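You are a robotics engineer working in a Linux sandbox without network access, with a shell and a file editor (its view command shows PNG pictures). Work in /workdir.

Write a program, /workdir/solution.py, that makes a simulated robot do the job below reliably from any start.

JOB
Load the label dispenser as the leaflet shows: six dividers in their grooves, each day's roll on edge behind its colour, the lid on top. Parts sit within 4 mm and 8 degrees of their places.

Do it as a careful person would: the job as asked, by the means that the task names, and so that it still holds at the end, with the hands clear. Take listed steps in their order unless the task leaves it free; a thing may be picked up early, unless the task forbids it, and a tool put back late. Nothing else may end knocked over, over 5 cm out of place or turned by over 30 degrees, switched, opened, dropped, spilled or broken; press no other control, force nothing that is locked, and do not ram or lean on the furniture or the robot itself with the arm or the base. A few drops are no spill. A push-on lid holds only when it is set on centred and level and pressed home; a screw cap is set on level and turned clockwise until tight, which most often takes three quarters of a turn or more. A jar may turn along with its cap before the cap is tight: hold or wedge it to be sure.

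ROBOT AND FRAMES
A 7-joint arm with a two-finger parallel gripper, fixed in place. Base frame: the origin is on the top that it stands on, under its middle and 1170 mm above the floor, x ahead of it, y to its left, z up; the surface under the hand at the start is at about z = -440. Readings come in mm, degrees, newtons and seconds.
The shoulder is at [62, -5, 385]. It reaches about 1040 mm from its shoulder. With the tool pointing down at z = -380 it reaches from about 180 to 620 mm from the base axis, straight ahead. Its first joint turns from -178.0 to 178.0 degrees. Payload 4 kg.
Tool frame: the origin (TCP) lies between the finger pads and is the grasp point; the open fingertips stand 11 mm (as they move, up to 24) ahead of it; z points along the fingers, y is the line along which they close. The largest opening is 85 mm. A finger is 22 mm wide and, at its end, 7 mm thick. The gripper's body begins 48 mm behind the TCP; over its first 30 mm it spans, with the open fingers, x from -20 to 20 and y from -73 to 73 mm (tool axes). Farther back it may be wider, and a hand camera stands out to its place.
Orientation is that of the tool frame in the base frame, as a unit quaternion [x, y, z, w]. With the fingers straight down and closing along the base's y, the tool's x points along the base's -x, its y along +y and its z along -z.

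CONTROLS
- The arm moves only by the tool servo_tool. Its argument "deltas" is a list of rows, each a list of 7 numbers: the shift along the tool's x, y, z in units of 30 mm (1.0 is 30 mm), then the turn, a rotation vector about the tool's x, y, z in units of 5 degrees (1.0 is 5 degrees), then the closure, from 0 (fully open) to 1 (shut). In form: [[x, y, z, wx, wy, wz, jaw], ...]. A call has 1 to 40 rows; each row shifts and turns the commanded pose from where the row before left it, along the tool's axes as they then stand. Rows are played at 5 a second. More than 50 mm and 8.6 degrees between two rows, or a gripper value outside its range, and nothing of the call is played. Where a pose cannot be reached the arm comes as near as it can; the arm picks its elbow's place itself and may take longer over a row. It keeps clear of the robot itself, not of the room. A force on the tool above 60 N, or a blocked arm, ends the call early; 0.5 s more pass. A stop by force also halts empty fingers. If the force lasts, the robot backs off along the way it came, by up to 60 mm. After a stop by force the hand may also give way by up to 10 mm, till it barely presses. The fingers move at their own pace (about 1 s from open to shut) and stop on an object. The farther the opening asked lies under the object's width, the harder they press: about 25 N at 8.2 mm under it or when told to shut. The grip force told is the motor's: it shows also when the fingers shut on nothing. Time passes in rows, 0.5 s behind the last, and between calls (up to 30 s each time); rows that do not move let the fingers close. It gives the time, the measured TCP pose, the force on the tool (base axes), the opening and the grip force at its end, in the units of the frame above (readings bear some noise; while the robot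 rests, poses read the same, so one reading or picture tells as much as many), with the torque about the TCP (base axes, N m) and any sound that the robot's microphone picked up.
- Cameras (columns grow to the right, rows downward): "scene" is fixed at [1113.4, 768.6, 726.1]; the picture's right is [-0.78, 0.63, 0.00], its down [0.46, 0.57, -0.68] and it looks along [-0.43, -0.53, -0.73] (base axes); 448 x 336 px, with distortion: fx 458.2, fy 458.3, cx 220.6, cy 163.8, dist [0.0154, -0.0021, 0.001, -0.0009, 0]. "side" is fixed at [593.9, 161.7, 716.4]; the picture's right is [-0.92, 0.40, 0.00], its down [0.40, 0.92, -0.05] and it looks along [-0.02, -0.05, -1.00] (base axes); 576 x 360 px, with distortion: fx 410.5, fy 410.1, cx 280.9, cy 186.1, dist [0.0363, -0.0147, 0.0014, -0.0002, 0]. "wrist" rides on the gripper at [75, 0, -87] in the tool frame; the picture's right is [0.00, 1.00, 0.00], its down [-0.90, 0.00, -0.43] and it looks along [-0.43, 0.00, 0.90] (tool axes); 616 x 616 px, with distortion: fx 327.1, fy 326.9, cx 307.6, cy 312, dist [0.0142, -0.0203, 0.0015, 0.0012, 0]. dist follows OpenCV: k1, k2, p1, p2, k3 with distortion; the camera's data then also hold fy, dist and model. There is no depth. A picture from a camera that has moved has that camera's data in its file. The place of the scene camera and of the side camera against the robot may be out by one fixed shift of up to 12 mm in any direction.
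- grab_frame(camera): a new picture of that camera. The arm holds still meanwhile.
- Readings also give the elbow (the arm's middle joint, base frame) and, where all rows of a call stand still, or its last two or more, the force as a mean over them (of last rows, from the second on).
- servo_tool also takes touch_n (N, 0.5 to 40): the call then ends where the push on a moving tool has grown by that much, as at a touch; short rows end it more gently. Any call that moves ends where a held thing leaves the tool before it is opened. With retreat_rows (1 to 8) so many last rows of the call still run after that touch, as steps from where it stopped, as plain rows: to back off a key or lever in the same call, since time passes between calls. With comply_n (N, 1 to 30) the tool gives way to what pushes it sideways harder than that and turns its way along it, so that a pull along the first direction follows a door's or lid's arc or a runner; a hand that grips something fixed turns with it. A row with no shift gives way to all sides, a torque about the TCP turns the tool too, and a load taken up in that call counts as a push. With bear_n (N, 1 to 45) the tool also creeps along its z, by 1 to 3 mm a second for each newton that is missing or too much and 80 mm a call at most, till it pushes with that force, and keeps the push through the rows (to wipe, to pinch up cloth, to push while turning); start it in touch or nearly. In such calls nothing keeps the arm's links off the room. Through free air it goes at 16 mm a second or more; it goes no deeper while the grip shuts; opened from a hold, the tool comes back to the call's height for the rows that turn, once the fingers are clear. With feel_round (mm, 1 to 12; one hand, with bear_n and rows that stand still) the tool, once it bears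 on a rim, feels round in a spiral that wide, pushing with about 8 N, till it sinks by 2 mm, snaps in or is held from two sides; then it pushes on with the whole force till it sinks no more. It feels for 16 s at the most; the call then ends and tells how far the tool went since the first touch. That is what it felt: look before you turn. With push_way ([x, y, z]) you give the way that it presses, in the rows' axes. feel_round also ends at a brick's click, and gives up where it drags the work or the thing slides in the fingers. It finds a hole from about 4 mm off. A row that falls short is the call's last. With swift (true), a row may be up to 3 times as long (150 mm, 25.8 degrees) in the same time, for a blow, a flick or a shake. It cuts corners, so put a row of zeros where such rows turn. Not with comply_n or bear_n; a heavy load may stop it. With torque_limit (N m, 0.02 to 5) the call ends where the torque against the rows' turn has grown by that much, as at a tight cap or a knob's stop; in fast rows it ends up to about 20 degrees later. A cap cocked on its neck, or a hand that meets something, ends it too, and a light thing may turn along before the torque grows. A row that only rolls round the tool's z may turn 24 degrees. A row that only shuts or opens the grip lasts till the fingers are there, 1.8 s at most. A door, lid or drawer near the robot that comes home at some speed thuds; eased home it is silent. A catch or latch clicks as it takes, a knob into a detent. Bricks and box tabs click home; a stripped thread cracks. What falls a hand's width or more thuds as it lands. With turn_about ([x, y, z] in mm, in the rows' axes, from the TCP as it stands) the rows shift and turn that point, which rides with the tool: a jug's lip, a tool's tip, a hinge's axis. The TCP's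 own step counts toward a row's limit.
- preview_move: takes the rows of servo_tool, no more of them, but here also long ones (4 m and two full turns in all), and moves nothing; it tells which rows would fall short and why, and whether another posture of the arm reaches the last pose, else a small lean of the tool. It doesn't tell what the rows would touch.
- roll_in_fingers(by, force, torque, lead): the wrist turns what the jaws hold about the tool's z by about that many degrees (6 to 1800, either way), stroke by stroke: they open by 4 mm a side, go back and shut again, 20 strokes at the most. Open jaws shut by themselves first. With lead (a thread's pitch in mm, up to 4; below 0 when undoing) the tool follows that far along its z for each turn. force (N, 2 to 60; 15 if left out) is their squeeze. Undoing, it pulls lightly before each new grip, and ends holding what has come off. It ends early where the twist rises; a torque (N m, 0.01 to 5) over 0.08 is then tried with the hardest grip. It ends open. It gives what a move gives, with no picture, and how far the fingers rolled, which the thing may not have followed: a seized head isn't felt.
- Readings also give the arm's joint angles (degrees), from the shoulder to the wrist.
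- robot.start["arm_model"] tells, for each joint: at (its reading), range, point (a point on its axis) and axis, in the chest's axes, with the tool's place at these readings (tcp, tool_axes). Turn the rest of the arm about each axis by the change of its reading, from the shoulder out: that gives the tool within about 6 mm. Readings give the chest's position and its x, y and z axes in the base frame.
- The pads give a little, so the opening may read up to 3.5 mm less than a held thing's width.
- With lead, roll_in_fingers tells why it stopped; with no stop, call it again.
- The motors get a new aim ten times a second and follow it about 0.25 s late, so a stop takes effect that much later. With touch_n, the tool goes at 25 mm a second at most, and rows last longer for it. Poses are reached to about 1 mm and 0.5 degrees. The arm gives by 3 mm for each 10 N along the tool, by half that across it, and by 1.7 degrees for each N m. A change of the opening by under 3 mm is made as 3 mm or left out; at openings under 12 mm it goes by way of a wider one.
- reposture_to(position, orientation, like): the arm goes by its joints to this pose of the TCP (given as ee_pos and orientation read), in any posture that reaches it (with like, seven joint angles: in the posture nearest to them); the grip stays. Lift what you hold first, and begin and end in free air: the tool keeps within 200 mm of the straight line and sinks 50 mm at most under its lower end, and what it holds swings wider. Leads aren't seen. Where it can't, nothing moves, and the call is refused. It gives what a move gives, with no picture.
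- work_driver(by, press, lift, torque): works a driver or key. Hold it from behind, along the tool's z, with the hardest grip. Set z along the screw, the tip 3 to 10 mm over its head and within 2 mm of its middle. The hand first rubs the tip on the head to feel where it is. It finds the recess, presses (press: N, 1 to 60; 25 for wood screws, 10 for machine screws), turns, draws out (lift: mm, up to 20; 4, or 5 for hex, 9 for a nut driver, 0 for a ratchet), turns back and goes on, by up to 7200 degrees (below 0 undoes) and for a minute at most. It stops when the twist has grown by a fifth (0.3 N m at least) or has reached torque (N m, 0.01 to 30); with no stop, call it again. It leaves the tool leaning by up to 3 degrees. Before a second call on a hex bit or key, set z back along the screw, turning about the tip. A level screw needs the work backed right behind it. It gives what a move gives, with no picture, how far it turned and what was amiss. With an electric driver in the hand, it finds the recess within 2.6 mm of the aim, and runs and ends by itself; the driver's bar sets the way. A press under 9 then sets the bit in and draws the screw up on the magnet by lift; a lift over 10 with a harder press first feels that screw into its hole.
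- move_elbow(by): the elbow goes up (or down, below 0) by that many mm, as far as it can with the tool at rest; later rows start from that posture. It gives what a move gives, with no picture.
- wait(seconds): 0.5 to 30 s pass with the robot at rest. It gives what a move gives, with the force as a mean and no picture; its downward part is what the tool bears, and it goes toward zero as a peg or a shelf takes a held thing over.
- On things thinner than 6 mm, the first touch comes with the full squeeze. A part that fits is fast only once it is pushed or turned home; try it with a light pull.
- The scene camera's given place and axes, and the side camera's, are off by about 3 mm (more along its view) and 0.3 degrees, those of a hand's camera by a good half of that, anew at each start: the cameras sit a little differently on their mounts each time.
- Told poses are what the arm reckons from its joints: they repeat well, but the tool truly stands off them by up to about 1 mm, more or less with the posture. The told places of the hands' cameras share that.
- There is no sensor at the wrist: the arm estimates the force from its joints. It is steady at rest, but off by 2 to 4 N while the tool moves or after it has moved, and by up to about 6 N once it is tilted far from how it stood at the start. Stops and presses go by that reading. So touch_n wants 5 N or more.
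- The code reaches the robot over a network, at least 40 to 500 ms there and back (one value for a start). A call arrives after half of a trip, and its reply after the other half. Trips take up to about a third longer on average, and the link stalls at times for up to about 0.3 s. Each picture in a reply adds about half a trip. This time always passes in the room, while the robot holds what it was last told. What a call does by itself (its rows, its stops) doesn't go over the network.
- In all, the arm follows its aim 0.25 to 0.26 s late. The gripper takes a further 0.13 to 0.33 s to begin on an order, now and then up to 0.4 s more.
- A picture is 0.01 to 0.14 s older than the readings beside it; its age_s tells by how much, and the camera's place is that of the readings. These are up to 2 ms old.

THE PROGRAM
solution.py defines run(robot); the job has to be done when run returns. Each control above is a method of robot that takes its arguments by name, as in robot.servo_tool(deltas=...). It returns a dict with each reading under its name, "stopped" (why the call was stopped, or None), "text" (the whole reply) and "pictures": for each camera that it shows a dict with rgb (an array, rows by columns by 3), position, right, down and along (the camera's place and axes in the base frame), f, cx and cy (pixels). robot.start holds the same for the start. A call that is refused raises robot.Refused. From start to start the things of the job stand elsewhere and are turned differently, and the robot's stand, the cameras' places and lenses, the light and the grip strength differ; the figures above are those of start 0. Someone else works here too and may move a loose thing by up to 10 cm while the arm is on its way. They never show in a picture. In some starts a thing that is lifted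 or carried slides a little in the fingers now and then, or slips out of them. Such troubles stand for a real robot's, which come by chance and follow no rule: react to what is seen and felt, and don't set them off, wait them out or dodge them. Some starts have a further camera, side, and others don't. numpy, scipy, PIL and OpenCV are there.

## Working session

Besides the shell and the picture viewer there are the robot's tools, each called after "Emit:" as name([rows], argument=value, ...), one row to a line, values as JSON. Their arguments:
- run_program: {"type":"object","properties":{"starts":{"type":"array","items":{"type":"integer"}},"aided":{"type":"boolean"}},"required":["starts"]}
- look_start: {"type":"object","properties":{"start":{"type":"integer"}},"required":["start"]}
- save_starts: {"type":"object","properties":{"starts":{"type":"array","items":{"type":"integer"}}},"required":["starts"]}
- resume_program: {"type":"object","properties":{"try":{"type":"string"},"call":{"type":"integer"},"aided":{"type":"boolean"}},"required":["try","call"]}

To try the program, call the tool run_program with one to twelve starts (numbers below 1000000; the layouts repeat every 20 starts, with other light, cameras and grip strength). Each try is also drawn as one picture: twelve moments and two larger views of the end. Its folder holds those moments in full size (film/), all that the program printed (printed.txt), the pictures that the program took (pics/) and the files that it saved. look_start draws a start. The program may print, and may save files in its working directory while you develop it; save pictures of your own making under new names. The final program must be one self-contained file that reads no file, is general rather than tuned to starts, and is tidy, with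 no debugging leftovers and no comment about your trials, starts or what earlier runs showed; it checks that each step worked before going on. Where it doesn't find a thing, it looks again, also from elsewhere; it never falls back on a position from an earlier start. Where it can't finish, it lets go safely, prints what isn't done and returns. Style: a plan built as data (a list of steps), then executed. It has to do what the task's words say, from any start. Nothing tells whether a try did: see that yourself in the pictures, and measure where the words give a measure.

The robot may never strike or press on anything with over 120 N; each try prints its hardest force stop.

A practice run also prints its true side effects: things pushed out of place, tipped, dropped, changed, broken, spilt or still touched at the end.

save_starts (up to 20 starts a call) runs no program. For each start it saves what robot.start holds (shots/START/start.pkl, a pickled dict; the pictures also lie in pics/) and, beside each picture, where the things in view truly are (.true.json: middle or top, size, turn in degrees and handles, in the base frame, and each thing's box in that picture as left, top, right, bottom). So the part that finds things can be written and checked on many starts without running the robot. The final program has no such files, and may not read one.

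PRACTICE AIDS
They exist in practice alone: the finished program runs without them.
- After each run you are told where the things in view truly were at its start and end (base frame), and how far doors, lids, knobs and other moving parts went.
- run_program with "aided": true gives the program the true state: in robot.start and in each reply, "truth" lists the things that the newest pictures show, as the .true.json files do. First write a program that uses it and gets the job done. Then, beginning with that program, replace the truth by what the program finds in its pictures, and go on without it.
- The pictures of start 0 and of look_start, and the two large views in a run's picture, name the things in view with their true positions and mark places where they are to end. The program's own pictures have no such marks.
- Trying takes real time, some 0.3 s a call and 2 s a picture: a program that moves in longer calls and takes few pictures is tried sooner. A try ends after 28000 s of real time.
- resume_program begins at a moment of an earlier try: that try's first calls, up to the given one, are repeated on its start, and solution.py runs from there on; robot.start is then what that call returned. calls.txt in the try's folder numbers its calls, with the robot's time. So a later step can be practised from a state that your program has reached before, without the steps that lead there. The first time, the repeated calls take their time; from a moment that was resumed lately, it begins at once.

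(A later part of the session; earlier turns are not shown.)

```bash
cd /workdir; for r in 021/3 021/4; do echo == $r; python rc.py $r | cut -c1-200 | head -44; done
```

```text
== 021/3
23   DROP divider 10 15
42 located divider [602, 27, -398] n[-0.2, 0.98, 0.04] up0.97 credit 1.14 err [0, -1, -1]
47   down 0.94
48   gripped 2.70
60 OK
90   DROP divider 0 15
109 located divider [499, 281, -405] n[-0.44, 0.9, 0.01] up1.00 credit 1.17 err [-1, -1, -1]
114   down 0.78
115   gripped 2.70
127 OK
137   DROP divider 6 15
156 located divider [557, 188, -431] n[-0.06, 0.2, 0.98] up0.20 credit 1.36 err [0, -1, 0]
161   transfer c235 n0 w75 [561, 176, -421] lean12>-58 hd113 -> [614, 2, -374] n[0.0, 0.0, 1.0] up0.00 [600, -3, -366] lean0>-161 hd19
161   down 1.50
164   gripped 74.80
167   loose 0.56 [-1.8, 0.2, -0.4, 0.3, 5.1, -0.6]
169   set down [0.3, 0.2, -0.0, 0.2, -0.1, -0.0]
189 located divider [613, 1, -374] n[0.0, 0.0, 1.0] up0.00 credit 1.08 err [-1, 0, -1]
213   transfer c212 n0 w75 [613, 1, -371] lean0>-118 hd19 -> [615, 2, -374] n[0.0, 0.0, 1.0] up0.00 [615, 2, -371] lean0>-161 hd19
213   down 0.94
214   gripped 74.30
217   loose 0.64 [-2.2, 0.8, 1.0, 0.7, 1.1, 0.7]
219   set down [0.6, 0.1, 0.4, -0.6, -0.2, -0.2]
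239 located divider [617, 1, -374] n[-0.01, 0.01, 1.0] up-0.00 credit 1.01 err [0, -1, -1]
263   transfer c215 n0 w75 [617, 1, -371] lean1>-50 hd19 -> [615, 3, -375] n[0.0, 0.0, 1.0] up0.00 [615, 3, -372] lean0>-161 hd19
263   down 0.67
264   gripped 74.80
267   loose 0.63 [-1.5, 0.8, 0.4, 1.0, 1.5, 0.4]
269   set down [0.2, 0.3, -0.4, -0.1, -0.2, 0.1]
289 located divider [616, 1, -374] n[-0.01, 0.01, 1.0] up-0.01 credit 1.01 err [-1, -1, -1]
313   transfer c214 n0 w75 [616, 1, -371] lean1>-40 hd18 -> [615, 2, -375] n[0.0, 0.0, 1.0] up0.00 [615, 2, -372] lean0>-161 hd19
313   down 1.00
314   gripped 74.30
317   loose 0.62 [-1.2, 0.8, 1.1, 0.7, 1.7, -0.1]
319   set down [0.6, 1.0, -0.4, -0.2, -0.0, -0.2]
339 located divider [614, 1, -374] n[-0.0, 0.01, 1.0] up-0.00 credit 1.05 err [-1, -1, -1]
363   transfer c213 n0 w75 [614, 1, -371] lean0>-61 hd18 -> [615, 2, -375] n[0.0, 0.0, 1.0] up0.00 [615, 2, -372] lean0>-161 hd19
363   down 0.73
364   gripped 74.80
367   loose 0.49 [1.4, 3.0, -1.9, -1.2, -0.4, -1.1]
369   set down [0.7, -0.0, -1.4, 0.1, 0.0, -0.2]
389 located divider [614, 2, -374] n[-0.0, 0.02, 1.0] up0.00 credit 1.03 err [-1, -1, -1]
416   transfer c210 n0 w75 [614, 2, -371] lean1>-80 hd19 -> [615, 2, -375] n[0.0, 0.0, 1.0] up0.00 [615, 2, -372] lean0>-161 hd19
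416   down 1.00
== 021/4
43   DROP divider 5 16
62 located divider [531, 168, -425] n[-0.01, 0.01, -1.0] up-0.00 credit 1.52 err [0, 0, -1]
79   transfer c198 n0 w75 [528, 156, -408] lean30>74 hd72 -> [524, 374, -373] n[-0.0, 0.0, -1.0] up0.00 [512, 374, -357] lean30>-1 hd-1
79   down 0.96
82   gripped 74.50
85   loose 0.88 [3.0, -0.2, -1.3, 0.1, -0.3, 1.0]
87   set down [0.3, -0.3, -0.1, -0.4, -0.0, -0.2]
98 >>  ['rm can: row 11 (row 11: joint 7 at its end (1 is at the shoulder); short by 17.0 mm and 2.'] 13 [800, 24, -9] lean7>1 hd16 [-10, 98, -87, 30, -87, -76, 176]
107 >>  ['rm can: row 10 (row 10: joint 7 at its end (1 is at the shoulder); short by 17.0 mm and 2.'] 13 [800, 24, -9] lean7>2 hd16 [-10, 97, -86, 30, -87, -75, 176]
116 >>  ['rm can: row 11 (row 11: joint 7 at its end (1 is at the shoulder); short by 19.0 mm and 2.'] 13 [799, 23, -9] lean7>4 hd16 [-10, 98, -88, 30, -86, -76, 176]
125 >>  ['rm can: row 11 (row 11: joint 7 at its end (1 is at the shoulder); short by 19.0 mm and 3.'] 13 [799, 22, -9] lean7>2 hd16 [-11, 98, -90, 31, -84, -76, 175]
134 >>  ['rm can: row 10 (row 10: joint 7 at its end (1 is at the shoulder); short by 16.0 mm and 2.'] 13 [800, 24, -9] lean7>2 hd16 [-10, 97, -86, 30, -87, -75, 175]
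143 >>  ['rm can: row 10 (row 10: joint 7 at its end (1 is at the shoulder); short by 17.0 mm and 2.'] 12 [800, 23, -9] lean7>1 hd16 [-10, 98, -87, 30, -86, -76, 175]
152 >>  ['rm can: row 10 (row 10: joint 7 at its end (1 is at the shoulder); short by 19.0 mm and 3.'] 13 [799, 22, -8] lean7>2 hd16 [-10, 98, -89, 30, -85, -76, 176]
161 >>  ['rm can: row 10 (row 10: joint 7 at its end (1 is at the shoulder); short by 17.0 mm and 2.'] 12 [799, 24, -9] lean7>3 hd16 [-10, 98, -87, 30, -87, -75, 175]
170 >>  ['rm can: row 10 (row 10: joint 7 at its end (1 is at the shoulder); short by 20.0 mm and 3.'] 13 [799, 22, -9] lean7>2 hd16 [-10, 98, -91, 30, -83, -77, 176]
177   down 0.69
178   gripped 2.70
180   DROP divider 0 16
190 >>  ['rm can: row 10 (row 10: joint 7 at its end (1 is at the shoulder); short by 16.0 mm and 2.'] 13 [799, 25, -8] lean7>1 hd16 [-10, 97, -86, 30, -87, -75, 175]
199 >>  ['rm can: row 11 (row 11: joint 7 at its end (1 is at the shoulder); short by 21.0 mm and 3.'] 13 [798, 22, -9] lean7>2 hd16 [-11, 98, -87, 31, -86, -76, 175]
208 >>  ['rm can: row 10 (row 10: joint 7 at its end (1 is at the shoulder); short by 16.0 mm and 2.'] 12 [800, 25, -8] lean7>2 hd16 [-10, 97, -87, 31, -87, -75, 175]
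217 >>  ['rm can: row 10 (row 10: joint 7 at its end (1 is at the shoulder); short by 16.0 mm and 2.'] 12 [799, 25, -8] lean7>1 hd16 [-10, 96, -82, 31, -91, -74, 175]
226 >>  ['rm can: row 11 (row 11: joint 7 at its end (1 is at the shoulder); short by 11.0 mm and 2.'] 13 [803, 29, -8] lean8>2 hd17 [-10, 99, -92, 31, -81, -76, 175]
235 >>  ['rm can: row 10 (row 10: joint 7 at its end (1 is at the shoulder); short by 17.0 mm and 2.'] 13 [799, 24, -8] lean7>2 hd16 [-10, 97, -87, 31, -87, -75, 175]
244 >>  ['rm can: row 11 (row 11: joint 7 at its end (1 is at the shoulder); short by 19.0 mm and 2.'] 13 [799, 22, -10] lean7>3 hd16 [-10, 98, -89, 30, -85, -76, 175]
253 >>  ['rm can: row 10 (row 10: joint 7 at its end (1 is at the shoulder); short by 22.0 mm and 3.'] 13 [798, 21, -9] lean6>3 hd16 [-10, 97, -87, 30, -87, -76, 176]
262 >>  ['rm can: row 10 (row 10: joint 7 at its end (1 is at the shoulder); short by 17.0 mm and 2.'] 13 [800, 24, -9] lean7>2 hd16 [-10, 97, -85, 31, -88, -75, 175]
269   down 32.53
270 TROUBLE the fingers met something above the divider
280 >>  ['rm can: row 10 (row 10: joint 7 at its end (1 is at the shoulder); short by 23.0 mm and 3.'] 12 [797, 20, -10] lean6>2 hd15 [-11, 98, -87, 30, -87, -76, 175]
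289 >>  ['rm can: row 11 (row 11: joint 7 at its end (1 is at the shoulder); short by 20.0 mm and 3.'] 13 [799, 21, -9] lean7>1 hd16 [-10, 98, -91, 31, -83, -77, 175]
298 >>  ['rm can: row 10 (row 10: joint 7 at its end (1 is at the shoulder); short by 17.0 mm and 2.'] 13 [799, 24, -8] lean7>-0 hd16 [-10, 97, -86, 31, -87, -75, 175]
307 >>  ['rm can: row 11 (row 11: joint 7 at its end (1 is at the shoulder); short by 19.0 mm and 2.'] 13 [799, 23, -9] lean7>2 hd16 [-10, 98, -87, 30, -86, -76, 175]
316 >>  ['rm can: row 11 (row 11: joint 7 at its end (1 is at the shoulder); short by 17.0 mm and 2.'] 13 [800, 24, -9] lean7>2 hd16 [-10, 98, -87, 31, -86, -75, 175]
325 >>  ['rm can: row 10 (row 10: joint 7 at its end (1 is at the shoulder); short by 22.0 mm and 3.'] 12 [798, 20, -10] lean7>4 hd16 [-10, 97, -86, 30, -88, -76, 176]
334 >>  ['rm can: row 11 (row 11: joint 7 at its end (1 is at the shoulder); short by 17.0 mm and 2.'] 13 [799, 24, -9] lean7>3 hd16 [-10, 98, -87, 30, -87, -75, 175]
343 >>  ['rm can: row 10 (row 10: joint 7 at its end (1 is at the shoulder); short by 18.0 mm and 2.'] 13 [798, 24, -9] lean7>1 hd16 [-10, 98, -87, 31, -86, -76, 175]
352 >>  ['rm can: row 10 (row 10: joint 7 at its end (1 is at the shoulder); short by 16.0 mm and 2.'] 13 [800, 24, -9] lean7>3 hd16 [-10, 98, -87, 30, -87, -75, 176]
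359   down 33.87
360 TROUBLE the fingers met something above the divider
370 >>  ['rm can: row 10 (row 10: joint 7 at its end (1 is at the shoulder); short by 19.0 mm and 2.'] 13 [799, 24, -9] lean7>1 hd16 [-10, 98, -88, 30, -86, -76, 176]
379 >>  ['rm can: row 10 (row 10: joint 7 at its end (1 is at the shoulder); short by 17.0 mm and 2.'] 12 [799, 24, -9] lean7>5 hd16 [-10, 98, -87, 30, -87, -75, 175]
388 >>  ['rm can: row 10 (row 10: joint 7 at its end (1 is at the shoulder); short by 20.0 mm and 3.'] 12 [799, 22, -9] lean7>3 hd16 [-10, 98, -90, 30, -84, -76, 176]
```

```bash
cd /workdir; ls; wc -l src/*.py; cat build.sh; cat src/z_dev.py
```

```text
bf.py
build.sh
cases.py
dr.py
dv.py
ev.py
ev2.py
ev3.py
fing.py
fl.py
geo.py
geo2.py
lay.py
lg.py
mask.py
mc.py
mot.py
old
pics
pl.py
pl2.py
q1.py
q10.py
q11.py
q12.py
q13.py
q2.py
q3.py
q4.py
q5.py
q6.py
q7.py
q8.py
q9.py
rc.py
reach.py
runs
shots
show.py
solution.py
src
st.py
start0
sub.py
t1.py
t2.py
t3.py
t4.py
t5.py
t6.py
t7.py
t8.py
t9.py
tools.py
v
  101 src/a_base.py
  174 src/b_shapes.py
  200 src/c_view.py
   35 src/c_z_held.py
  145 src/c_zz_find.py
  212 src/c_zzz_fallen.py
  142 src/d_arm.py
  294 src/e_bench.py
  308 src/f_grips.py
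  338 src/g_job.py
   90 src/z_dev.py
 2039 total
#!/bin/bash
# build.sh dev | final
cd /workdir
if [ "$1" = final ]; then python - <<'P'
import glob,re
t="\n\n".join(open(f).read().strip("\n")+"\n" for f in sorted(glob.glob('src/[a-y]_*.py')))
t="".join(l for l in t.splitlines(True) if not re.match(r'\s*note\(',l))
open('solution.py','w').write(t)
P
else python - <<'P'
import glob
open('solution.py','w').write("\n\n".join(open(f).read().strip("\n")+"\n" for f in sorted(glob.glob('src/[a-z]_*.py'))))
P
fi
python -c "import solution" && wc -l solution.py
import pickle as _pickle, time as _time, traceback as _tb
_LOG = []
_ROBOT = [None]


def note(*args):
    _LOG.append(("note", _ROBOT[0].n, [("fit", a.pose, a.support, a.count) if isinstance(a, Fit) else a for a in args]))


def _pack(pictures):
    return {c: {**p, "rgb": cv2.imencode(".png", np.asarray(p["rgb"]))[1]} for c, p in (pictures or {}).items()}


_DROPS = 3
_POOL = range(6)
_LAST = 5 + 6
_TEST = {}
_execute, _make_plan = execute, make_plan


def make_plan(bench, loader):
    return _make_plan(bench, loader)[:_LAST]


def execute(step, loader, robot):
    if not _execute(step, loader, robot):
        if not _DROPS:
            return False
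        print("FAILED", step.title)
        loader.withdraw()
        loader.part = None
    return True


_init = Loader.__init__


def _loader_init(self, arm, bench):
    _init(self, arm, bench)
    rnd = np.random.default_rng(int(np.asarray(arm.robot.start["pictures"]["wrist"]["rgb"]).sum()))
    _TEST.update(loader=self, rnd=rnd, victims=set(rnd.choice(_POOL, _DROPS, replace=False)))


Loader.__init__ = _loader_init


def _maybe_drop(kw):
    loader, rnd = _TEST["loader"], _TEST["rnd"]
    rows, bench = kw["deltas"], loader.bench
    if loader.part is None or len(kw) > 1 or len(rows) < 9:
        return False
    index = (bench.dividers + bench.rolls + [bench.lid]).index(loader.part)
    if index not in _TEST["victims"]:
        return False
    _TEST["victims"].remove(index)
    k = int(rnd.integers(0, min(len(rows), 33) - 2))
    jaw = 1 - (loader.grip.width + 7) / 85
    kw["deltas"] = rows[:k] + [row[:6] + [jaw] for row in rows[k:k + 3]] + [[0] * 6 + [jaw]] * 2 + [[0] * 6 + [1]] * 2
    note("DROP", loader.part.name, k, len(rows))
    return True


class _Proxy:
    def __init__(self, robot):
        self._r, self.start, self.Refused, self.n = robot, robot.start, robot.Refused, 0

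    def __getattr__(self, name):
        def call(**kw):
            self.n += 1
            dropped = name == "servo_tool" and _maybe_drop(kw)
            r = getattr(self._r, name)(**kw)
            if dropped:
                r = {**r, "stopped": "test drop"}
            _LOG.append((name, self.n, kw, {k: v for k, v in r.items() if k != "pictures"}, _pack(r.get("pictures"))))
            return r
        return call


_run = run


def run(robot):
    _ROBOT[0] = _Proxy(robot)
    _LOG.append(("start", 0, {}, {k: v for k, v in robot.start.items() if k != "pictures"}, _pack(robot.start.get("pictures"))))
    try:
        _run(_ROBOT[0])
    except Exception:
        print(_tb.format_exc()[-700:])
    finally:
        _pickle.dump(_LOG, open("log.pkl", "wb"))
```

```bash
cd /workdir; cat src/a_base.py src/b_shapes.py src/d_arm.py src/e_bench.py
```

```text
"""Loads the day label dispenser: six dividers, seven rolls, the lid.

Lengths are in mm and angles in degrees. A pose is a 4 x 4 matrix. Every part is found by
matching a model of its edges to the pictures, and is looked at again before it is taken,
while it is held, and after it has been let go.
"""
import contextlib
import copy
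import functools
import itertools
from dataclasses import dataclass, field, replace

import cv2
import numpy as np
from scipy.ndimage import binary_opening, distance_transform_edt, maximum_filter
from scipy.optimize import linear_sum_assignment
from scipy.spatial.distance import cdist
from scipy.spatial.transform import Rotation

X, Y, Z = np.eye(3)

# The dispenser. Its x runs from Monday to Sunday, its y from the colour strip to the back.
PITCH, FLOOR, RIM, END_TOP = 32.0, 5.0, 22.6, 70.0
DIVIDER_WIDTH, DIVIDER_HEIGHT = 75.0, 60.0
ROLL_RADIUS, ROLL_WIDTH, CORE_RADIUS = 27.5, 25.0, 19.0
LID_SKIRT, LID_TOP, HANDLE_TOP = 10.0, 13.5, 36.0
PLATE = 6.0
DAY_COLOURS = {
    "Monday": (50, 115, 210), "Tuesday": (240, 215, 30), "Wednesday": (230, 55, 50),
    "Thursday": (150, 85, 45), "Friday": (65, 180, 85), "Saturday": (245, 145, 45),
    "Sunday": (45, 40, 40),
}
DAYS = list(DAY_COLOURS)


class Trouble(Exception):
    """A step went wrong in a way that another attempt may put right."""


# ---------------------------------------------------------------------------- poses

def unit(vector):
    return vector / np.linalg.norm(vector, axis=-1, keepdims=True)


def wrap(angle, period=360.0):
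    return (angle + period / 2) % period - period / 2


def bearing(vector):
    return np.degrees(np.arctan2(vector[..., 1], vector[..., 0]))


def off_axis(point):
    """How far a point is from the axis of the robot's base."""
    return np.hypot(point[..., 0], point[..., 1])


def level(yaw):
    return np.array([np.cos(np.radians(yaw)), np.sin(np.radians(yaw)), 0.0])


def pose_of(position=(0, 0, 0), turn=(0, 0, 0)):
    """A pose from a position and a rotation vector or matrix."""
    pose = np.eye(4)
    turn = np.asarray(turn, float)
    pose[:3, :3] = turn if turn.ndim == 2 else Rotation.from_rotvec(turn, degrees=True).as_matrix()
    pose[:3, 3] = position
    return pose


def turn_of(pose):
    return Rotation.from_matrix(pose[:3, :3]).as_rotvec(degrees=True)


def inverse(pose):
    return pose_of(-pose[:3, :3].T @ pose[:3, 3], pose[:3, :3].T)


def apply(pose, points):
    return np.asarray(points, float) @ pose[:3, :3].T + pose[:3, 3]


def apply_each(poses, points):
    return points @ poses[:, :3, :3].transpose(0, 2, 1) + poses[:, None, :3, 3]


def shifted(pose, by):
    return pose_of(by) @ pose


def turned(pose, turn, pivot):
    return pose_of(pivot, turn) @ pose_of(-np.asarray(pivot)) @ pose


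def apart(one, other):
    """The distance and the angle between two poses."""
    between = inverse(one) @ other
    return np.linalg.norm(between[:3, 3]), np.linalg.norm(turn_of(between))


# ---------------------------------------------------------------------------- models

@dataclass(eq=False)
class Shape:
    """Points on a thing's edges, and convex solids that hide what lies behind them.

    A point with a surface normal lies on a rounded side: it is an edge only on the outline.
    """
    points: np.ndarray
    tangents: np.ndarray
    weights: np.ndarray
    normals: np.ndarray
    solids: list


def make_shape(edges, solids, spacing=3.0):
    """edges holds (start, end, weight) or (start, end, weight, surface normal)."""
    samples = []
    for start, end, weight, *normal in edges:
        start, run = np.asarray(start, float), np.subtract(end, start)
        count = max(1, round(np.linalg.norm(run) / spacing))
        samples += [(start + run * (k + 0.5) / count, unit(run), weight, normal[0] if normal else 0 * X)
                    for k in range(count)]
    return Shape(*(np.array(column, float) for column in zip(*samples)), solids)


def block(corner, opposite, margin=0.3):
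    return np.eye(3), np.minimum(corner, opposite) + margin, np.maximum(corner, opposite) - margin


def chain(points, weight=1.0):
    return [(a, b, weight) for a, b in zip(points, points[1:])]


def rectangle(x, y, half_x, half_y, z, weight=1.0):
    corners = [(-1, -1), (1, -1), (1, 1), (-1, 1), (-1, -1)]
    return chain([(x + i * half_x, y + j * half_y, z) for i, j in corners], weight)


def upright(angle):
    return np.roll(level(angle), 1)


def circle(x, radius, weight=1.0):
    return chain([x * X + radius * upright(a) for a in np.linspace(0, 360, 49)], weight)


def dispenser_shape():
    edges, solids = [], [block((-111, -41.5, 0), (111, 41.5, FLOOR))]
    for side in (-1, 1):
        edges += [((side * x, -40, END_TOP), (side * x, 40, END_TOP), 2) for x in (111, 113.6)]
        edges += [((-111, side * y, RIM), (111, side * y, RIM), 1) for y in (38.4, 41.5)]
        edges += [((side * 112.3, y, RIM), (side * 112.3, y, END_TOP), 0.5) for y in (-42, 42)]
        edges += [((side * 111, -30, FLOOR), (side * 111, 30, FLOOR), 0.5)]
        solids += [block((side * 111, -41.8, 0), (side * 113.6, 41.8, END_TOP)),
                   block((-111, side * 38.4, 0), (111, side * 41.5, RIM))]
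        for x in PITCH * np.arange(-3, 4):
            edges += [((x - 10, side * y, 8.2), (x + 10, side * y, 8.2), 0.5) for y in (15.1, 17.9)]
            edges += [((x + dx, side * 15.1, 8.2), (x + dx, side * 17.9, 8.2), 3) for dx in (-10.8, 10.8)]
        for x, dx in itertools.product(PITCH * np.arange(-2.5, 3), (-3.2, 3.2)):
            edges += [((x + dx, side * 32.8, RIM), (x + dx, side * 38.2, RIM), 1)]
    return make_shape(edges, solids)


def divider_corner(side, up):
    """The centre and the radius of one of a divider's corners."""
    radius = 8.0 if up > 0 else 0.5
    return np.array([0, side * (DIVIDER_WIDTH / 2 - radius), up * (DIVIDER_HEIGHT / 2 - radius)]), radius


def divider_shape():
    """Its x is its normal and its origin its middle."""
    outline, edges = [], []
    for quarter, corner in enumerate([(1, 1), (-1, 1), (-1, -1), (1, -1)]):
        centre, radius = divider_corner(*corner)
        outline += [centre + radius * upright(90 * quarter + a) for a in ((0, 30, 60, 90) if radius > 1 else (45,))]
        for normal in (upright(90 * quarter + a) for a in range(5, 90, 10)):
            edges.append((centre + radius * normal - X, centre + radius * normal + X, 8, normal))
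    edges += [edge for x in (-1.5, 1.5) for edge in chain([p + x * X for p in outline + outline[:1]])]
    normals = np.array([X, Y, Z, unit(Z + Y), unit(Z - Y)])
    extents = np.array([p + x * X for p in outline for x in (-1.5, 1.5)]) @ normals.T
    return make_shape(edges, [(normals, extents.min(0) + 0.25, extents.max(0) - 0.25)], 2.5)


def roll_shape():
    """Its x is its axis and its origin its middle."""
    edges = [(ROLL_RADIUS * n - 11 * X, ROLL_RADIUS * n + 11 * X, 1, n) for n in map(upright, range(0, 360, 10))]
    for side in (-1, 1):
        edges += circle(side * 12.5, ROLL_RADIUS, 0.6) + circle(side * 11.0, ROLL_RADIUS + 0.2)
        edges += circle(side * 12.9, CORE_RADIUS, 1.5)
    normals = np.array([X] + [upright(a) for a in range(0, 180, 15)])
    half = np.array([ROLL_WIDTH / 2 - 0.2] + [ROLL_RADIUS - 0.4] * 12)
    return make_shape(edges, [(normals, -half, half)], 4.0)


def lid_shape():
    """Its x is its length and its origin the middle of its lower rim."""
    edges = rectangle(0, 0, 118.3, 45.7, LID_TOP) + rectangle(0, 0, 118.5, 46, 0, 0.4)
    edges += rectangle(0, 0, 29.5, 6.2, HANDLE_TOP - 0.8) + rectangle(0, 0, 29.5, 7, LID_TOP + 1.2)
    return make_shape(edges, [block((-118.3, -45.7, 0), (118.3, 45.7, LID_TOP)),
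                              block((-29.5, -6.2, 0), (29.5, 6.2, HANDLE_TOP - 0.8))], 4.0)


def holder_shape(half_x, half_y, slots, ribs):
    """A plate with ribs (y, half length, half width, top) at each slot. Its origin lies under its middle."""
    edges = rectangle(0, 0, half_x, half_y, PLATE, 2)
    for slot, (y, half_length, half_width, top) in itertools.product(slots, ribs):
        edges += rectangle(slot[0, 3], slot[1, 3] + y, half_length, half_width, top, 0.5)
    return make_shape(edges, [block((-half_x, -half_y, 0), (half_x, half_y, PLATE))])


def joined(members):
    """One shape out of several (shape, pose) pairs."""
    columns = [(apply(pose, shape.points), shape.tangents @ pose[:3, :3].T, shape.weights, shape.normals @ pose[:3, :3].T)
               for shape, pose in members]
    solids = []
    for shape, pose in members:
        for normals, low, high in shape.solids:
            normals = normals @ pose[:3, :3].T
            solids.append((normals, low + normals @ pose[:3, 3], high + normals @ pose[:3, 3]))
    return Shape(*map(np.concatenate, zip(*columns)), solids)


def fingertip(opening):
    """How far the fingertips stand ahead of the TCP."""
    return 24.2 - 57 * (1 - np.sqrt(1 - (opening / 114 - 0.087) ** 2))


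def hand_solids(opening):
    tip, gap = fingertip(opening), opening / 2
    solids = [block((-17, -42, -170), (17, 42, -49))]
    for side in (-1, 1):
        solids += [block((-12.3, side * (gap - 0.8), tip + 1.2), (12.3, side * (gap + 8.5), tip - 39)),
                   block((-10, side * gap, tip - 9), (10, side * (gap + 15), tip - 39)),
                   block((-21, side * (0.6 * gap + 2), tip - 50), (21, side * (gap + 22), -100)),
                   block((-20, side * (gap + 2), tip - 33), (20, side * (gap + 17), -100)),
                   block((-15, side * (gap + 2), tip - 41), (15, side * 85, -100))]
    return solids


@functools.lru_cache
def hand_shape(opening, closing_to):
    """The fingers on their way between two openings, the gripper, its camera and the wrist, as boxes."""
    tip, gap = fingertip(opening), opening / 2
    boxes = [((-20, -38, -48), (20, 38, -80)), ((-43, -43, -80), (43, 43, -135)), ((30, -48, -79), (100, 48, -125)),
             ((-50, -50, -135), (50, 50, -230)), ((-80, -80, -230), (80, 80, -380))]
    for side, (near, far) in itertools.product((-1, 1), [(0, 10), (10, 20), (20, 33), (33, 50), (50, 65), (65, 105)]):
        half, inner, outer = 11 if far <= 33 else 20, closing_to / 2 * (far <= 50), min(gap + 0.8 + 0.62 * far, 73)
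        boxes.append(((-half, side * inner, tip - near), (half, side * outer, tip - far)))
    edges = [(a, b, 1) for box in boxes for a, b in itertools.combinations(itertools.product(*zip(*box)), 2)
             if np.count_nonzero(np.subtract(a, b)) == 1]
    near_tips = make_shape([edge for edge in edges if edge[0][2] > tip - 32], [], 2.5)
    rest = make_shape([edge for edge in edges if edge[0][2] <= tip - 32], [block(a, b - 8 * Z, 0) for a, b in boxes], 14)
    return joined([(near_tips, np.eye(4)), (rest, np.eye(4))])


@functools.lru_cache
def hand_corners(opening, closing_to):
    """A few of the hand's points that stand for all of it, the outermost first."""
    points = hand_shape(opening, closing_to).points
    chosen, distance = [], np.linalg.norm(points, axis=1)
    weight = 1 / (45 + np.abs(points[:, 2]))
    for _ in range(160):
        chosen.append(points[np.argmax(distance * weight)])
        distance = np.minimum(distance, np.linalg.norm(points - chosen[-1], axis=1))
    return np.array(chosen)


DISPENSER, DIVIDER, ROLL, LID = dispenser_shape(), divider_shape(), roll_shape(), lid_shape()
RACK_SLOTS = [pose_of((33 * x, 0, PLATE + DIVIDER_HEIGHT / 2)) for x in np.arange(-2.5, 3)]
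TRAY_SLOTS = [pose_of((28 * x, 88 * y, PLATE + ROLL_RADIUS))
              for y in (-1, 0, 1) for x in range(abs(y) - 2, 3, 2)]
RACK = holder_shape(94.5, 45, RACK_SLOTS, [(0, 4, 22.5, 17)])
TRAY = holder_shape(75.5, 115.3, TRAY_SLOTS, [(y, 13.5, 1.5, 10) for y in (-16.5, 16.5)])
# ---------------------------------------------------------------------------- the arm

FULL_OPENING, WRIST_LENGTH, NEAREST, FARTHEST = 85.0, 309.5, 262.0, 720.0


def tool_pose(position, heading, lean=(0, 0, 0)):
    """The tool pointing down with its camera towards heading, then leaned by a rotation vector."""
    return pose_of(position, lean) @ pose_of(turn=heading * Z) @ pose_of(turn=180 * X)


def wrist_of(pose):
    return pose[..., :3, 3] - WRIST_LENGTH * pose[..., :3, 2]


def lean_of(pose):
    axis = np.cross(-Z, pose[:3, 2])
    sine = np.linalg.norm(axis) + 1e-12
    return axis / sine * np.degrees(np.arctan2(sine, -pose[2, 2]))


def lean_angle(pose):
    return np.degrees(np.arccos(np.clip(-pose[..., 2, 2], -1, 1)))


def heading_of(pose):
    """Where the camera's side of the tool would point if the lean were undone."""
    return bearing(pose[..., :3, 0] + pose[..., :3, 2] * pose[..., 2:3, 0] / (1 + 1e-9 - pose[..., 2:3, 2]))


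def rows_through(poses, opening):
    steps = [inverse(a) @ b for a, b in zip(poses, poses[1:])]
    return [[*map(float, step[:3, 3] / 30), *map(float, turn_of(step) / 5), 1 - opening / FULL_OPENING] for step in steps]


class Arm:
    """Moves the tool through poses and keeps track of the pose last commanded."""

    def __init__(self, robot):
        self.robot, self.state = robot, robot.start
        self.aim, self.opening = self.pose, FULL_OPENING
        self.mount = calibrate_wrist([robot.start["pictures"]["wrist"]])
        first_joint = np.array(robot.start["arm_model"]["point"][0])
        self.shoulder = np.array(robot.start["chest position"]) + first_joint * (1, 1, 0)

    @property
    def pose(self):
        return pose_of(self.state["ee_pos"], Rotation.from_quat(self.state["orientation"]).as_matrix())

    @property
    def width(self):
        return self.state["gripper_width"]

    def view(self, camera="wrist"):
        picture = self.robot.grab_frame(camera=camera)["pictures"][camera]
        return View(picture, self.mount, max(self.width, 0)) if camera == "wrist" else View(picture)

    def stretch(self, pose):
        """How far the wrist would be beyond its farthest place (above 0) or its nearest (below 0)."""
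        distance = np.linalg.norm(wrist_of(pose) - self.shoulder, axis=-1)
        return distance - np.clip(distance, NEAREST, FARTHEST)

    def reachable(self, pose, ahead=0.0):
        """The pose, leaned about a point ahead of the TCP as far as it takes to bring the wrist within reach."""
        outwards, pivot = np.cross(pose[:3, 3] - self.shoulder, Z), apply(pose, ahead * Z)
        for _ in range(90):
            stretch = self.stretch(pose)
            if abs(stretch) < 4:
                break
            pose = turned(pose, 0.5 * np.sign(stretch) * unit(outwards), pivot)
        return pose

    def twist(self, pose):
        """The camera's heading, counted from straight away from the shoulder."""
        return wrap(heading_of(pose) - bearing(pose[..., :3, 3] - self.shoulder))

    def line(self, start, goal, stride, eased=True):
        """Poses on the way from start to goal. The camera never swings past the robot's side of the tool."""
        origin, run = start[:3, 3], goal[:3, 3] - start[:3, 3]
        sweep = wrap(bearing(goal[:3, 3] - self.shoulder) - bearing(origin - self.shoulder))
< truncated lines 355-442 >
...el at another pose, with all that stands in it."""
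        pose = pose_of(pose[:3, 3], bearing(pose[:3, 0]) * Z)
        for thing in self.contents:
            thing.pose = pose @ inverse(self.pose) @ thing.pose
        self.pose = pose


class Bench:
    """Finds the things on the table and keeps track of them."""

    def __init__(self, arm):
        self.arm, self.table, self.floor, self.known, self.overviews = arm, None, None, [], []
        self.start_view = View(arm.robot.start["pictures"]["wrist"], arm.mount)
        self.dispenser, self.lid = Thing("dispenser", DISPENSER), Thing("lid", LID)
        self.rack = Thing("rack", RACK, contents=[Thing("divider", DIVIDER, slot) for slot in RACK_SLOTS])
        self.tray = Thing("tray", TRAY, contents=[Thing("roll", ROLL, slot) for slot in TRAY_SLOTS])
        self.dividers, self.rolls = [], []

    def bodies(self, *but):
        return [(thing.pose, thing.shape.solids) for thing in self.known if thing not in but]

    def holder_of(self, part):
        return next((thing for thing in self.known if part in thing.contents), None)

    def above(self, pose, height=CLEAR_HEIGHT):
        return self.arm.reachable(shifted(pose, (self.table + height - pose[2, 3]) * Z))

    def travel(self, goal, least=CLEAR_HEIGHT):
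        """Goes up, across and down."""
        height = max(self.arm.aim[2, 3] - self.table, goal[2, 3] - self.table, least)
        self.arm.move(self.above(self.arm.aim, height), self.above(goal, height), goal)

    def look_at(self, points, eye):
        """A picture from about the given place, with the hand turned so that it shows the points."""
        arm = self.arm
        arm.opening = FULL_OPENING

        def cost(pose):
            unseen = 1 - self.start_view.moved_to(pose, arm.opening).sees(points).mean()
            return 150 * unseen + np.linalg.norm(lean_of(pose)) + abs(arm.twist(pose)) / 15 + 99 * (abs(arm.twist(pose)) > 135)

        headings = bearing(eye - arm.shoulder) + np.arange(0, 360, 15)
        pose = min((arm.reachable(tool_pose(eye, h) @ pose_of(-arm.mount[:3, 3])) for h in headings), key=cost)
        hand = hand_shape(arm.opening, arm.opening).points
        while self.floor and self.floor.headroom(apply(pose, hand), self.floor.terrain(5)) < 30:
            pose = arm.reachable(shifted(pose, 15 * Z))
        self.travel(pose)
        return arm.view()

    def look_down(self, spot, height, half):
        """A picture of the table round a spot, from a camera that high above it."""
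        spot = np.array([spot[0], spot[1], self.table])
        eye = spot + height * Z + 0.15 * height * unit((spot - self.arm.shoulder) * (1, 1, 0))
        return self.look_at(ground_grid(spot, half, half / 4).reshape(-1, 3), eye)

    def views_round(self, spot, height):
        """The overviews at hand, then new ones from above a spot and from all round it."""
        yield from list(self.overviews)
        outwards = bearing(spot - self.arm.shoulder)
        for offset in (0 * X, 280 * level(outwards + 90), 280 * level(outwards - 90), 180 * level(outwards)):
            yield self.look_down(spot + offset, height, 300)

    def best_match(self, thing, view, spot, half, depth=0.4):
        """Where round a spot the thing fits a view best. It may stand about depth off the table's height."""
        shape, others = thing.whole(), self.bodies(thing, *thing.contents)
        yaws = bearing(thing.pose[:3, 0]) + np.arange(-90, 90, 4)
        guesses = EdgeMaps(view, (spot[0], spot[1], self.table), half).candidates(shape, np.eye(4), yaws, 6)
        free = [guess for guess in guesses if all(
            np.linalg.norm((guess[:3, 3] - other.position)[:2]) > 70
            for other in self.known if other is not thing and other.shape in (DISPENSER, RACK, TRAY))]
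        fits = [fit(shape, guess, [view], (4, 4, depth, 0.1, 0.1, 2), others) for guess in free]
        return max(fits, key=lambda found: found.evidence, default=Fit(thing.pose))

    def find(self, thing, spot):
        """Looks for a thing until a close picture bears it out. Returns that picture."""
        for overview in self.views_round(spot, 500):
            guess = self.best_match(thing, overview, spot, 480)
            note("guess", thing.name, guess)
            if guess.merit < 0.8 * FOUND:
                continue
            view = self.look_down(guess.pose[:3, 3], 330, 120)
            found = self.best_match(thing, view, guess.pose[:3, 3], 200)
            note("find", thing.name, found)
            if found.merit > FOUND:
                thing.move_to(found.pose)
                self.known += [new for new in (thing, *thing.contents) if new not in self.known]
                return view
        raise Trouble(f"the {thing.name} is not to be seen")

    def track(self, thing, view):
        """Makes sure that a thing is still where it was, and follows it if not."""
        stayed = fit(thing.whole(), thing.pose, [view], (3, 3, 0.4, 0.1, 0.1, 1.5), self.bodies(thing, *thing.contents))
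        moved = self.best_match(thing, view, thing.position, 240)
        note("track", thing.name, stayed, moved)
        return moved if moved.merit > stayed.merit + 0.03 and moved.evidence > stayed.evidence else stayed

    # The survey

    def find_dispenser(self):
        """Finds the table's height and the dispenser. The hand stays high until both are sure."""
        arm, start = self.arm, self.start_view.tool[2, 3]
        scene, heights = arm.view("scene"), np.arange(start - 800, start - 120, 10)
        self.table = table_height(scene, [self.start_view], heights)
        spot = sight_point(scene, self.table)
        views = [self.start_view]
        for view in self.views_round(spot, max(520, start - self.table + 90)):
            views.append(view)
            self.table = table_height(scene, views, heights)
            guess = self.best_match(self.dispenser, view, spot, 480, 12)
            note("first", self.table, guess)
            if guess.merit < FOUND:
                continue
            self.table = guess.pose[2, 3]
            second = self.look_down(guess.pose[:3, 3], 430, 300)
            guess = self.best_match(self.dispenser, second, guess.pose[:3, 3], 200, 10)
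            note("second", guess)
            if guess.merit > FOUND:
                self.table, self.dispenser.pose = guess.pose[2, 3], guess.pose
                self.known, self.overviews = [self.dispenser], [second, view]
                return
        raise Trouble("the dispenser is not to be seen")

    def read_strip(self):
        """Tells the dispenser's front from its back by the colour strip, and measures the table's height."""
        dispenser, views = self.dispenser, self.overviews[:1]
        if dispenser.pose[:3, 1] @ (dispenser.position - self.arm.shoulder) > 0:
            dispenser.pose = dispenser.pose @ pose_of(turn=180 * Z)
        for _ in range(2):
            patches = [strip_patch(bay) for bay in range(7)]
            view = self.look_at(apply(dispenser.pose, DISPENSER.points[::8]), apply(dispenser.pose, (0, -175, 290)))
            found = self.best_match(dispenser, view, dispenser.position, 240, 3)
            views = [*views, view] if apart(found.pose, dispenser.pose)[0] < 12 else [view]
            found = fit(DISPENSER, found.pose, views, (2, 2, 4, 0.05, 0.05, 0.7))
            note("strip fit", found)
            if found.merit > FOUND:
                dispenser.pose, self.table = found.pose, found.pose[2, 3]
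                colours = [ink(view, apply(dispenser.pose, patch), []) for patch in patches]
                note("strip", colours, all(c is not None for c in colours) and likeness_to_week(colours))
                if all(colour is not None for colour in colours) and likeness_to_week(colours) > 0.5:
                    return
            dispenser.pose = dispenser.pose @ pose_of(turn=180 * Z)
        raise Trouble("the colour strip is not to be read")

    def find_dividers(self):
        self.rack.move_to(self.dispenser.pose)
        self.find(self.rack, self.dispenser.position)
        self.dividers = sorted(self.rack.contents, key=lambda divider: apart(divider.pose, self.dispenser.pose)[0])

    def find_rolls(self):
        self.tray.move_to(self.dispenser.pose)
        view, rolls = self.find(self.tray, self.dispenser.position), self.tray.contents
        colours = [roll_colour(view, roll.pose, self.bodies(roll)) for roll in rolls]
        note("rolls", colours, [roll.pose for roll in rolls])
        if any(colour is None for colour in colours):
            raise Trouble("a roll is hidden")
        order = np.argsort(days_of(colours))
        note("week", likeness_to_week([colours[k] for k in order]))
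        if likeness_to_week([colours[k] for k in order]) < 0.8:
            raise Trouble("the rolls do not have the colours of the days")
        self.rolls = [rolls[k] for k in order]
        for k, day in zip(order, DAYS):
            rolls[k].name, rolls[k].colour = f"{day} roll", colours[k]

    def find_lid(self):
        self.lid.pose = self.dispenser.pose
        self.find(self.lid, self.dispenser.position)

    # Parts that have gone astray

    def forget(self, part):
        holder = self.holder_of(part)
        if holder:
            holder.contents.remove(part)
        self.known, part.astray = [thing for thing in self.known if thing is not part], True

    def within_sector(self, point):
        """The point, swung round the robot's base into the sector that the job takes up: there the arm has room."""
        middle = bearing(self.dispenser.position)
        spread = np.concatenate([wrap(bearing(apply(holder.pose, holder.shape.points)) - middle) for holder in (self.rack, self.tray)])
        angle = wrap(bearing(point) - middle)
        return apply(pose_of(turn=(np.clip(angle, spread.min(), spread.max()) - angle) * Z), point)

    def go_home(self):
        """Takes the hand upright over the dispenser, with the elbow up."""
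        spot = self.dispenser.position
        self.travel(self.above(tool_pose(spot, bearing(spot - self.arm.shoulder))))
        self.arm.raise_elbow()

    def look_round(self, spot):
        outwards, patch = bearing(spot - self.arm.shoulder), ground_grid(spot, 80, 20).reshape(-1, 3)
        eyes = [spot + 400 * Z + 60 * level(outwards), *(spot + 290 * Z + 140 * level(outwards + turn) for turn in (90, 0, -90))]
        return [self.look_at(patch, self.within_sector(eye)) for eye in eyes]

    def map_floor(self, views):
        self.floor = FloorPlan(views, self.known, self.dispenser.position)

    def review(self, views):
        """Follows the things that a fall has pushed a little, and forgets the parts that it has knocked away."""
        for thing in (self.dispenser, self.rack, self.tray):
            found = fit(thing.whole(), thing.pose, views, (3, 3, 0.4, 0.1, 0.1, 1.5), self.bodies(thing, *thing.contents))
            if found.merit > FOUND and found.count > 300:
                thing.move_to(found.pose)
        for part in [thing for thing in self.known if thing.shape in SKETCHES and thing not in self.dispenser.contents]:
            found = fit(part.shape, part.pose, views, (1.5, 1.5, 1, 0, 1, 1), self.bodies(part))
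            if found.count > 100 and found.merit < 0.8 * FOUND:
                note("forget", part.name, found)
                self.forget(part)

    def owner_of(self, part, pose, views):
        """Which missing part shows at a pose: dividers are all alike, rolls differ in colour."""
        colours = [roll_colour(view, pose, self.bodies()) for view in views] if part.shape is ROLL else []
        colours = [colour for colour in colours if colour is not None]
        if not colours:
            return part
        missing = [roll for roll in self.rolls if roll not in self.known]
        note("colour", colours, [(roll.name, roll.colour) for roll in missing])
        return min(missing, key=lambda roll: np.median([unlikeness(roll.colour, colour) for colour in colours]))

    def places_to_look(self, part, overviews):
        """Where a part was last, then wherever something like it shows from high up."""
        tried = [part.position * (1, 1, 0) + self.table * Z]
        yield tried[0]
        for _, pose in sightings(part.shape, overviews, self.known, self.floor, self.dispenser.position, wide=True):
            spot = pose[:3, 3] * (1, 1, 0) + self.table * Z
            if len(tried) < 4 and cdist([spot], tried).min() > 60:
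                tried.append(spot)
                yield spot

    def tidied(self, shape, pose):
        """The same pose with x along the dispenser's and a roll's z upmost; exactly flat if it lies on the table."""
        if pose[:3, 0] @ self.dispenser.pose[:3, 0] < 0:
            pose = pose @ pose_of(turn=180 * Z)
        if shape is ROLL:
            pose = pose @ pose_of(turn=-bearing(pose[2, :0:-1]) * X)
        tilt = np.degrees(np.cross(pose[:3, 0], np.sign(pose[2, 0]) * Z))
        gap = pose[2, 3] - self.table - shape.points[:, 0].max()
        return shifted(turned(pose, tilt, pose[:3, 3]), -gap * Z) if np.linalg.norm(tilt) < 4 and abs(gap) < 2.5 else pose

    def sighted(self, part, views, spot):
        """Yields (credit, pose) for where a part may be. Other missing parts that show there are noted."""
        for credit, pose in sightings(part.shape, views, self.known, self.floor, spot, [part.pose]):
            if nearness(part.shape, pose, self.known, self.table)[1].min() > -5:
                owner, pose = self.owner_of(part, pose, views), self.tidied(part.shape, pose)
                note("sighting", owner.name, credit, pose)
                if owner is part:
                    yield credit - 0.05 * sum(apart(pose, missed)[0] < 8 for missed, _ in part.misses), pose
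                elif credit > SURE:
                    owner.pose = pose
                    self.known.append(owner)

    def locate(self, part):
        """Finds a part that may lie anywhere and anyhow, and ends with the hand over the dispenser."""
        self.forget(part)
        self.go_home()
        self.table, self.overviews, options = self.dispenser.position[2], [], []
        overviews = list(self.views_round(self.dispenser.position, 520))
        self.map_floor(overviews)
        for spot in self.places_to_look(part, overviews):
            views = self.look_round(spot)
            self.review(views)
            options += [(credit, pose, views) for credit, pose in self.sighted(part, views, spot)]
            if any(credit > SURE for credit, _, _ in options):
                break
        if not options:
            raise Trouble(f"the {part.name} is not to be seen")
        _, part.pose, views = max(options, key=lambda option: option[0])
        self.known.append(part)
        note("located", part.name, part.pose, [(t.name, t.pose) for t in self.known], self.table)
        self.map_floor(overviews + views)
        self.go_home()
```

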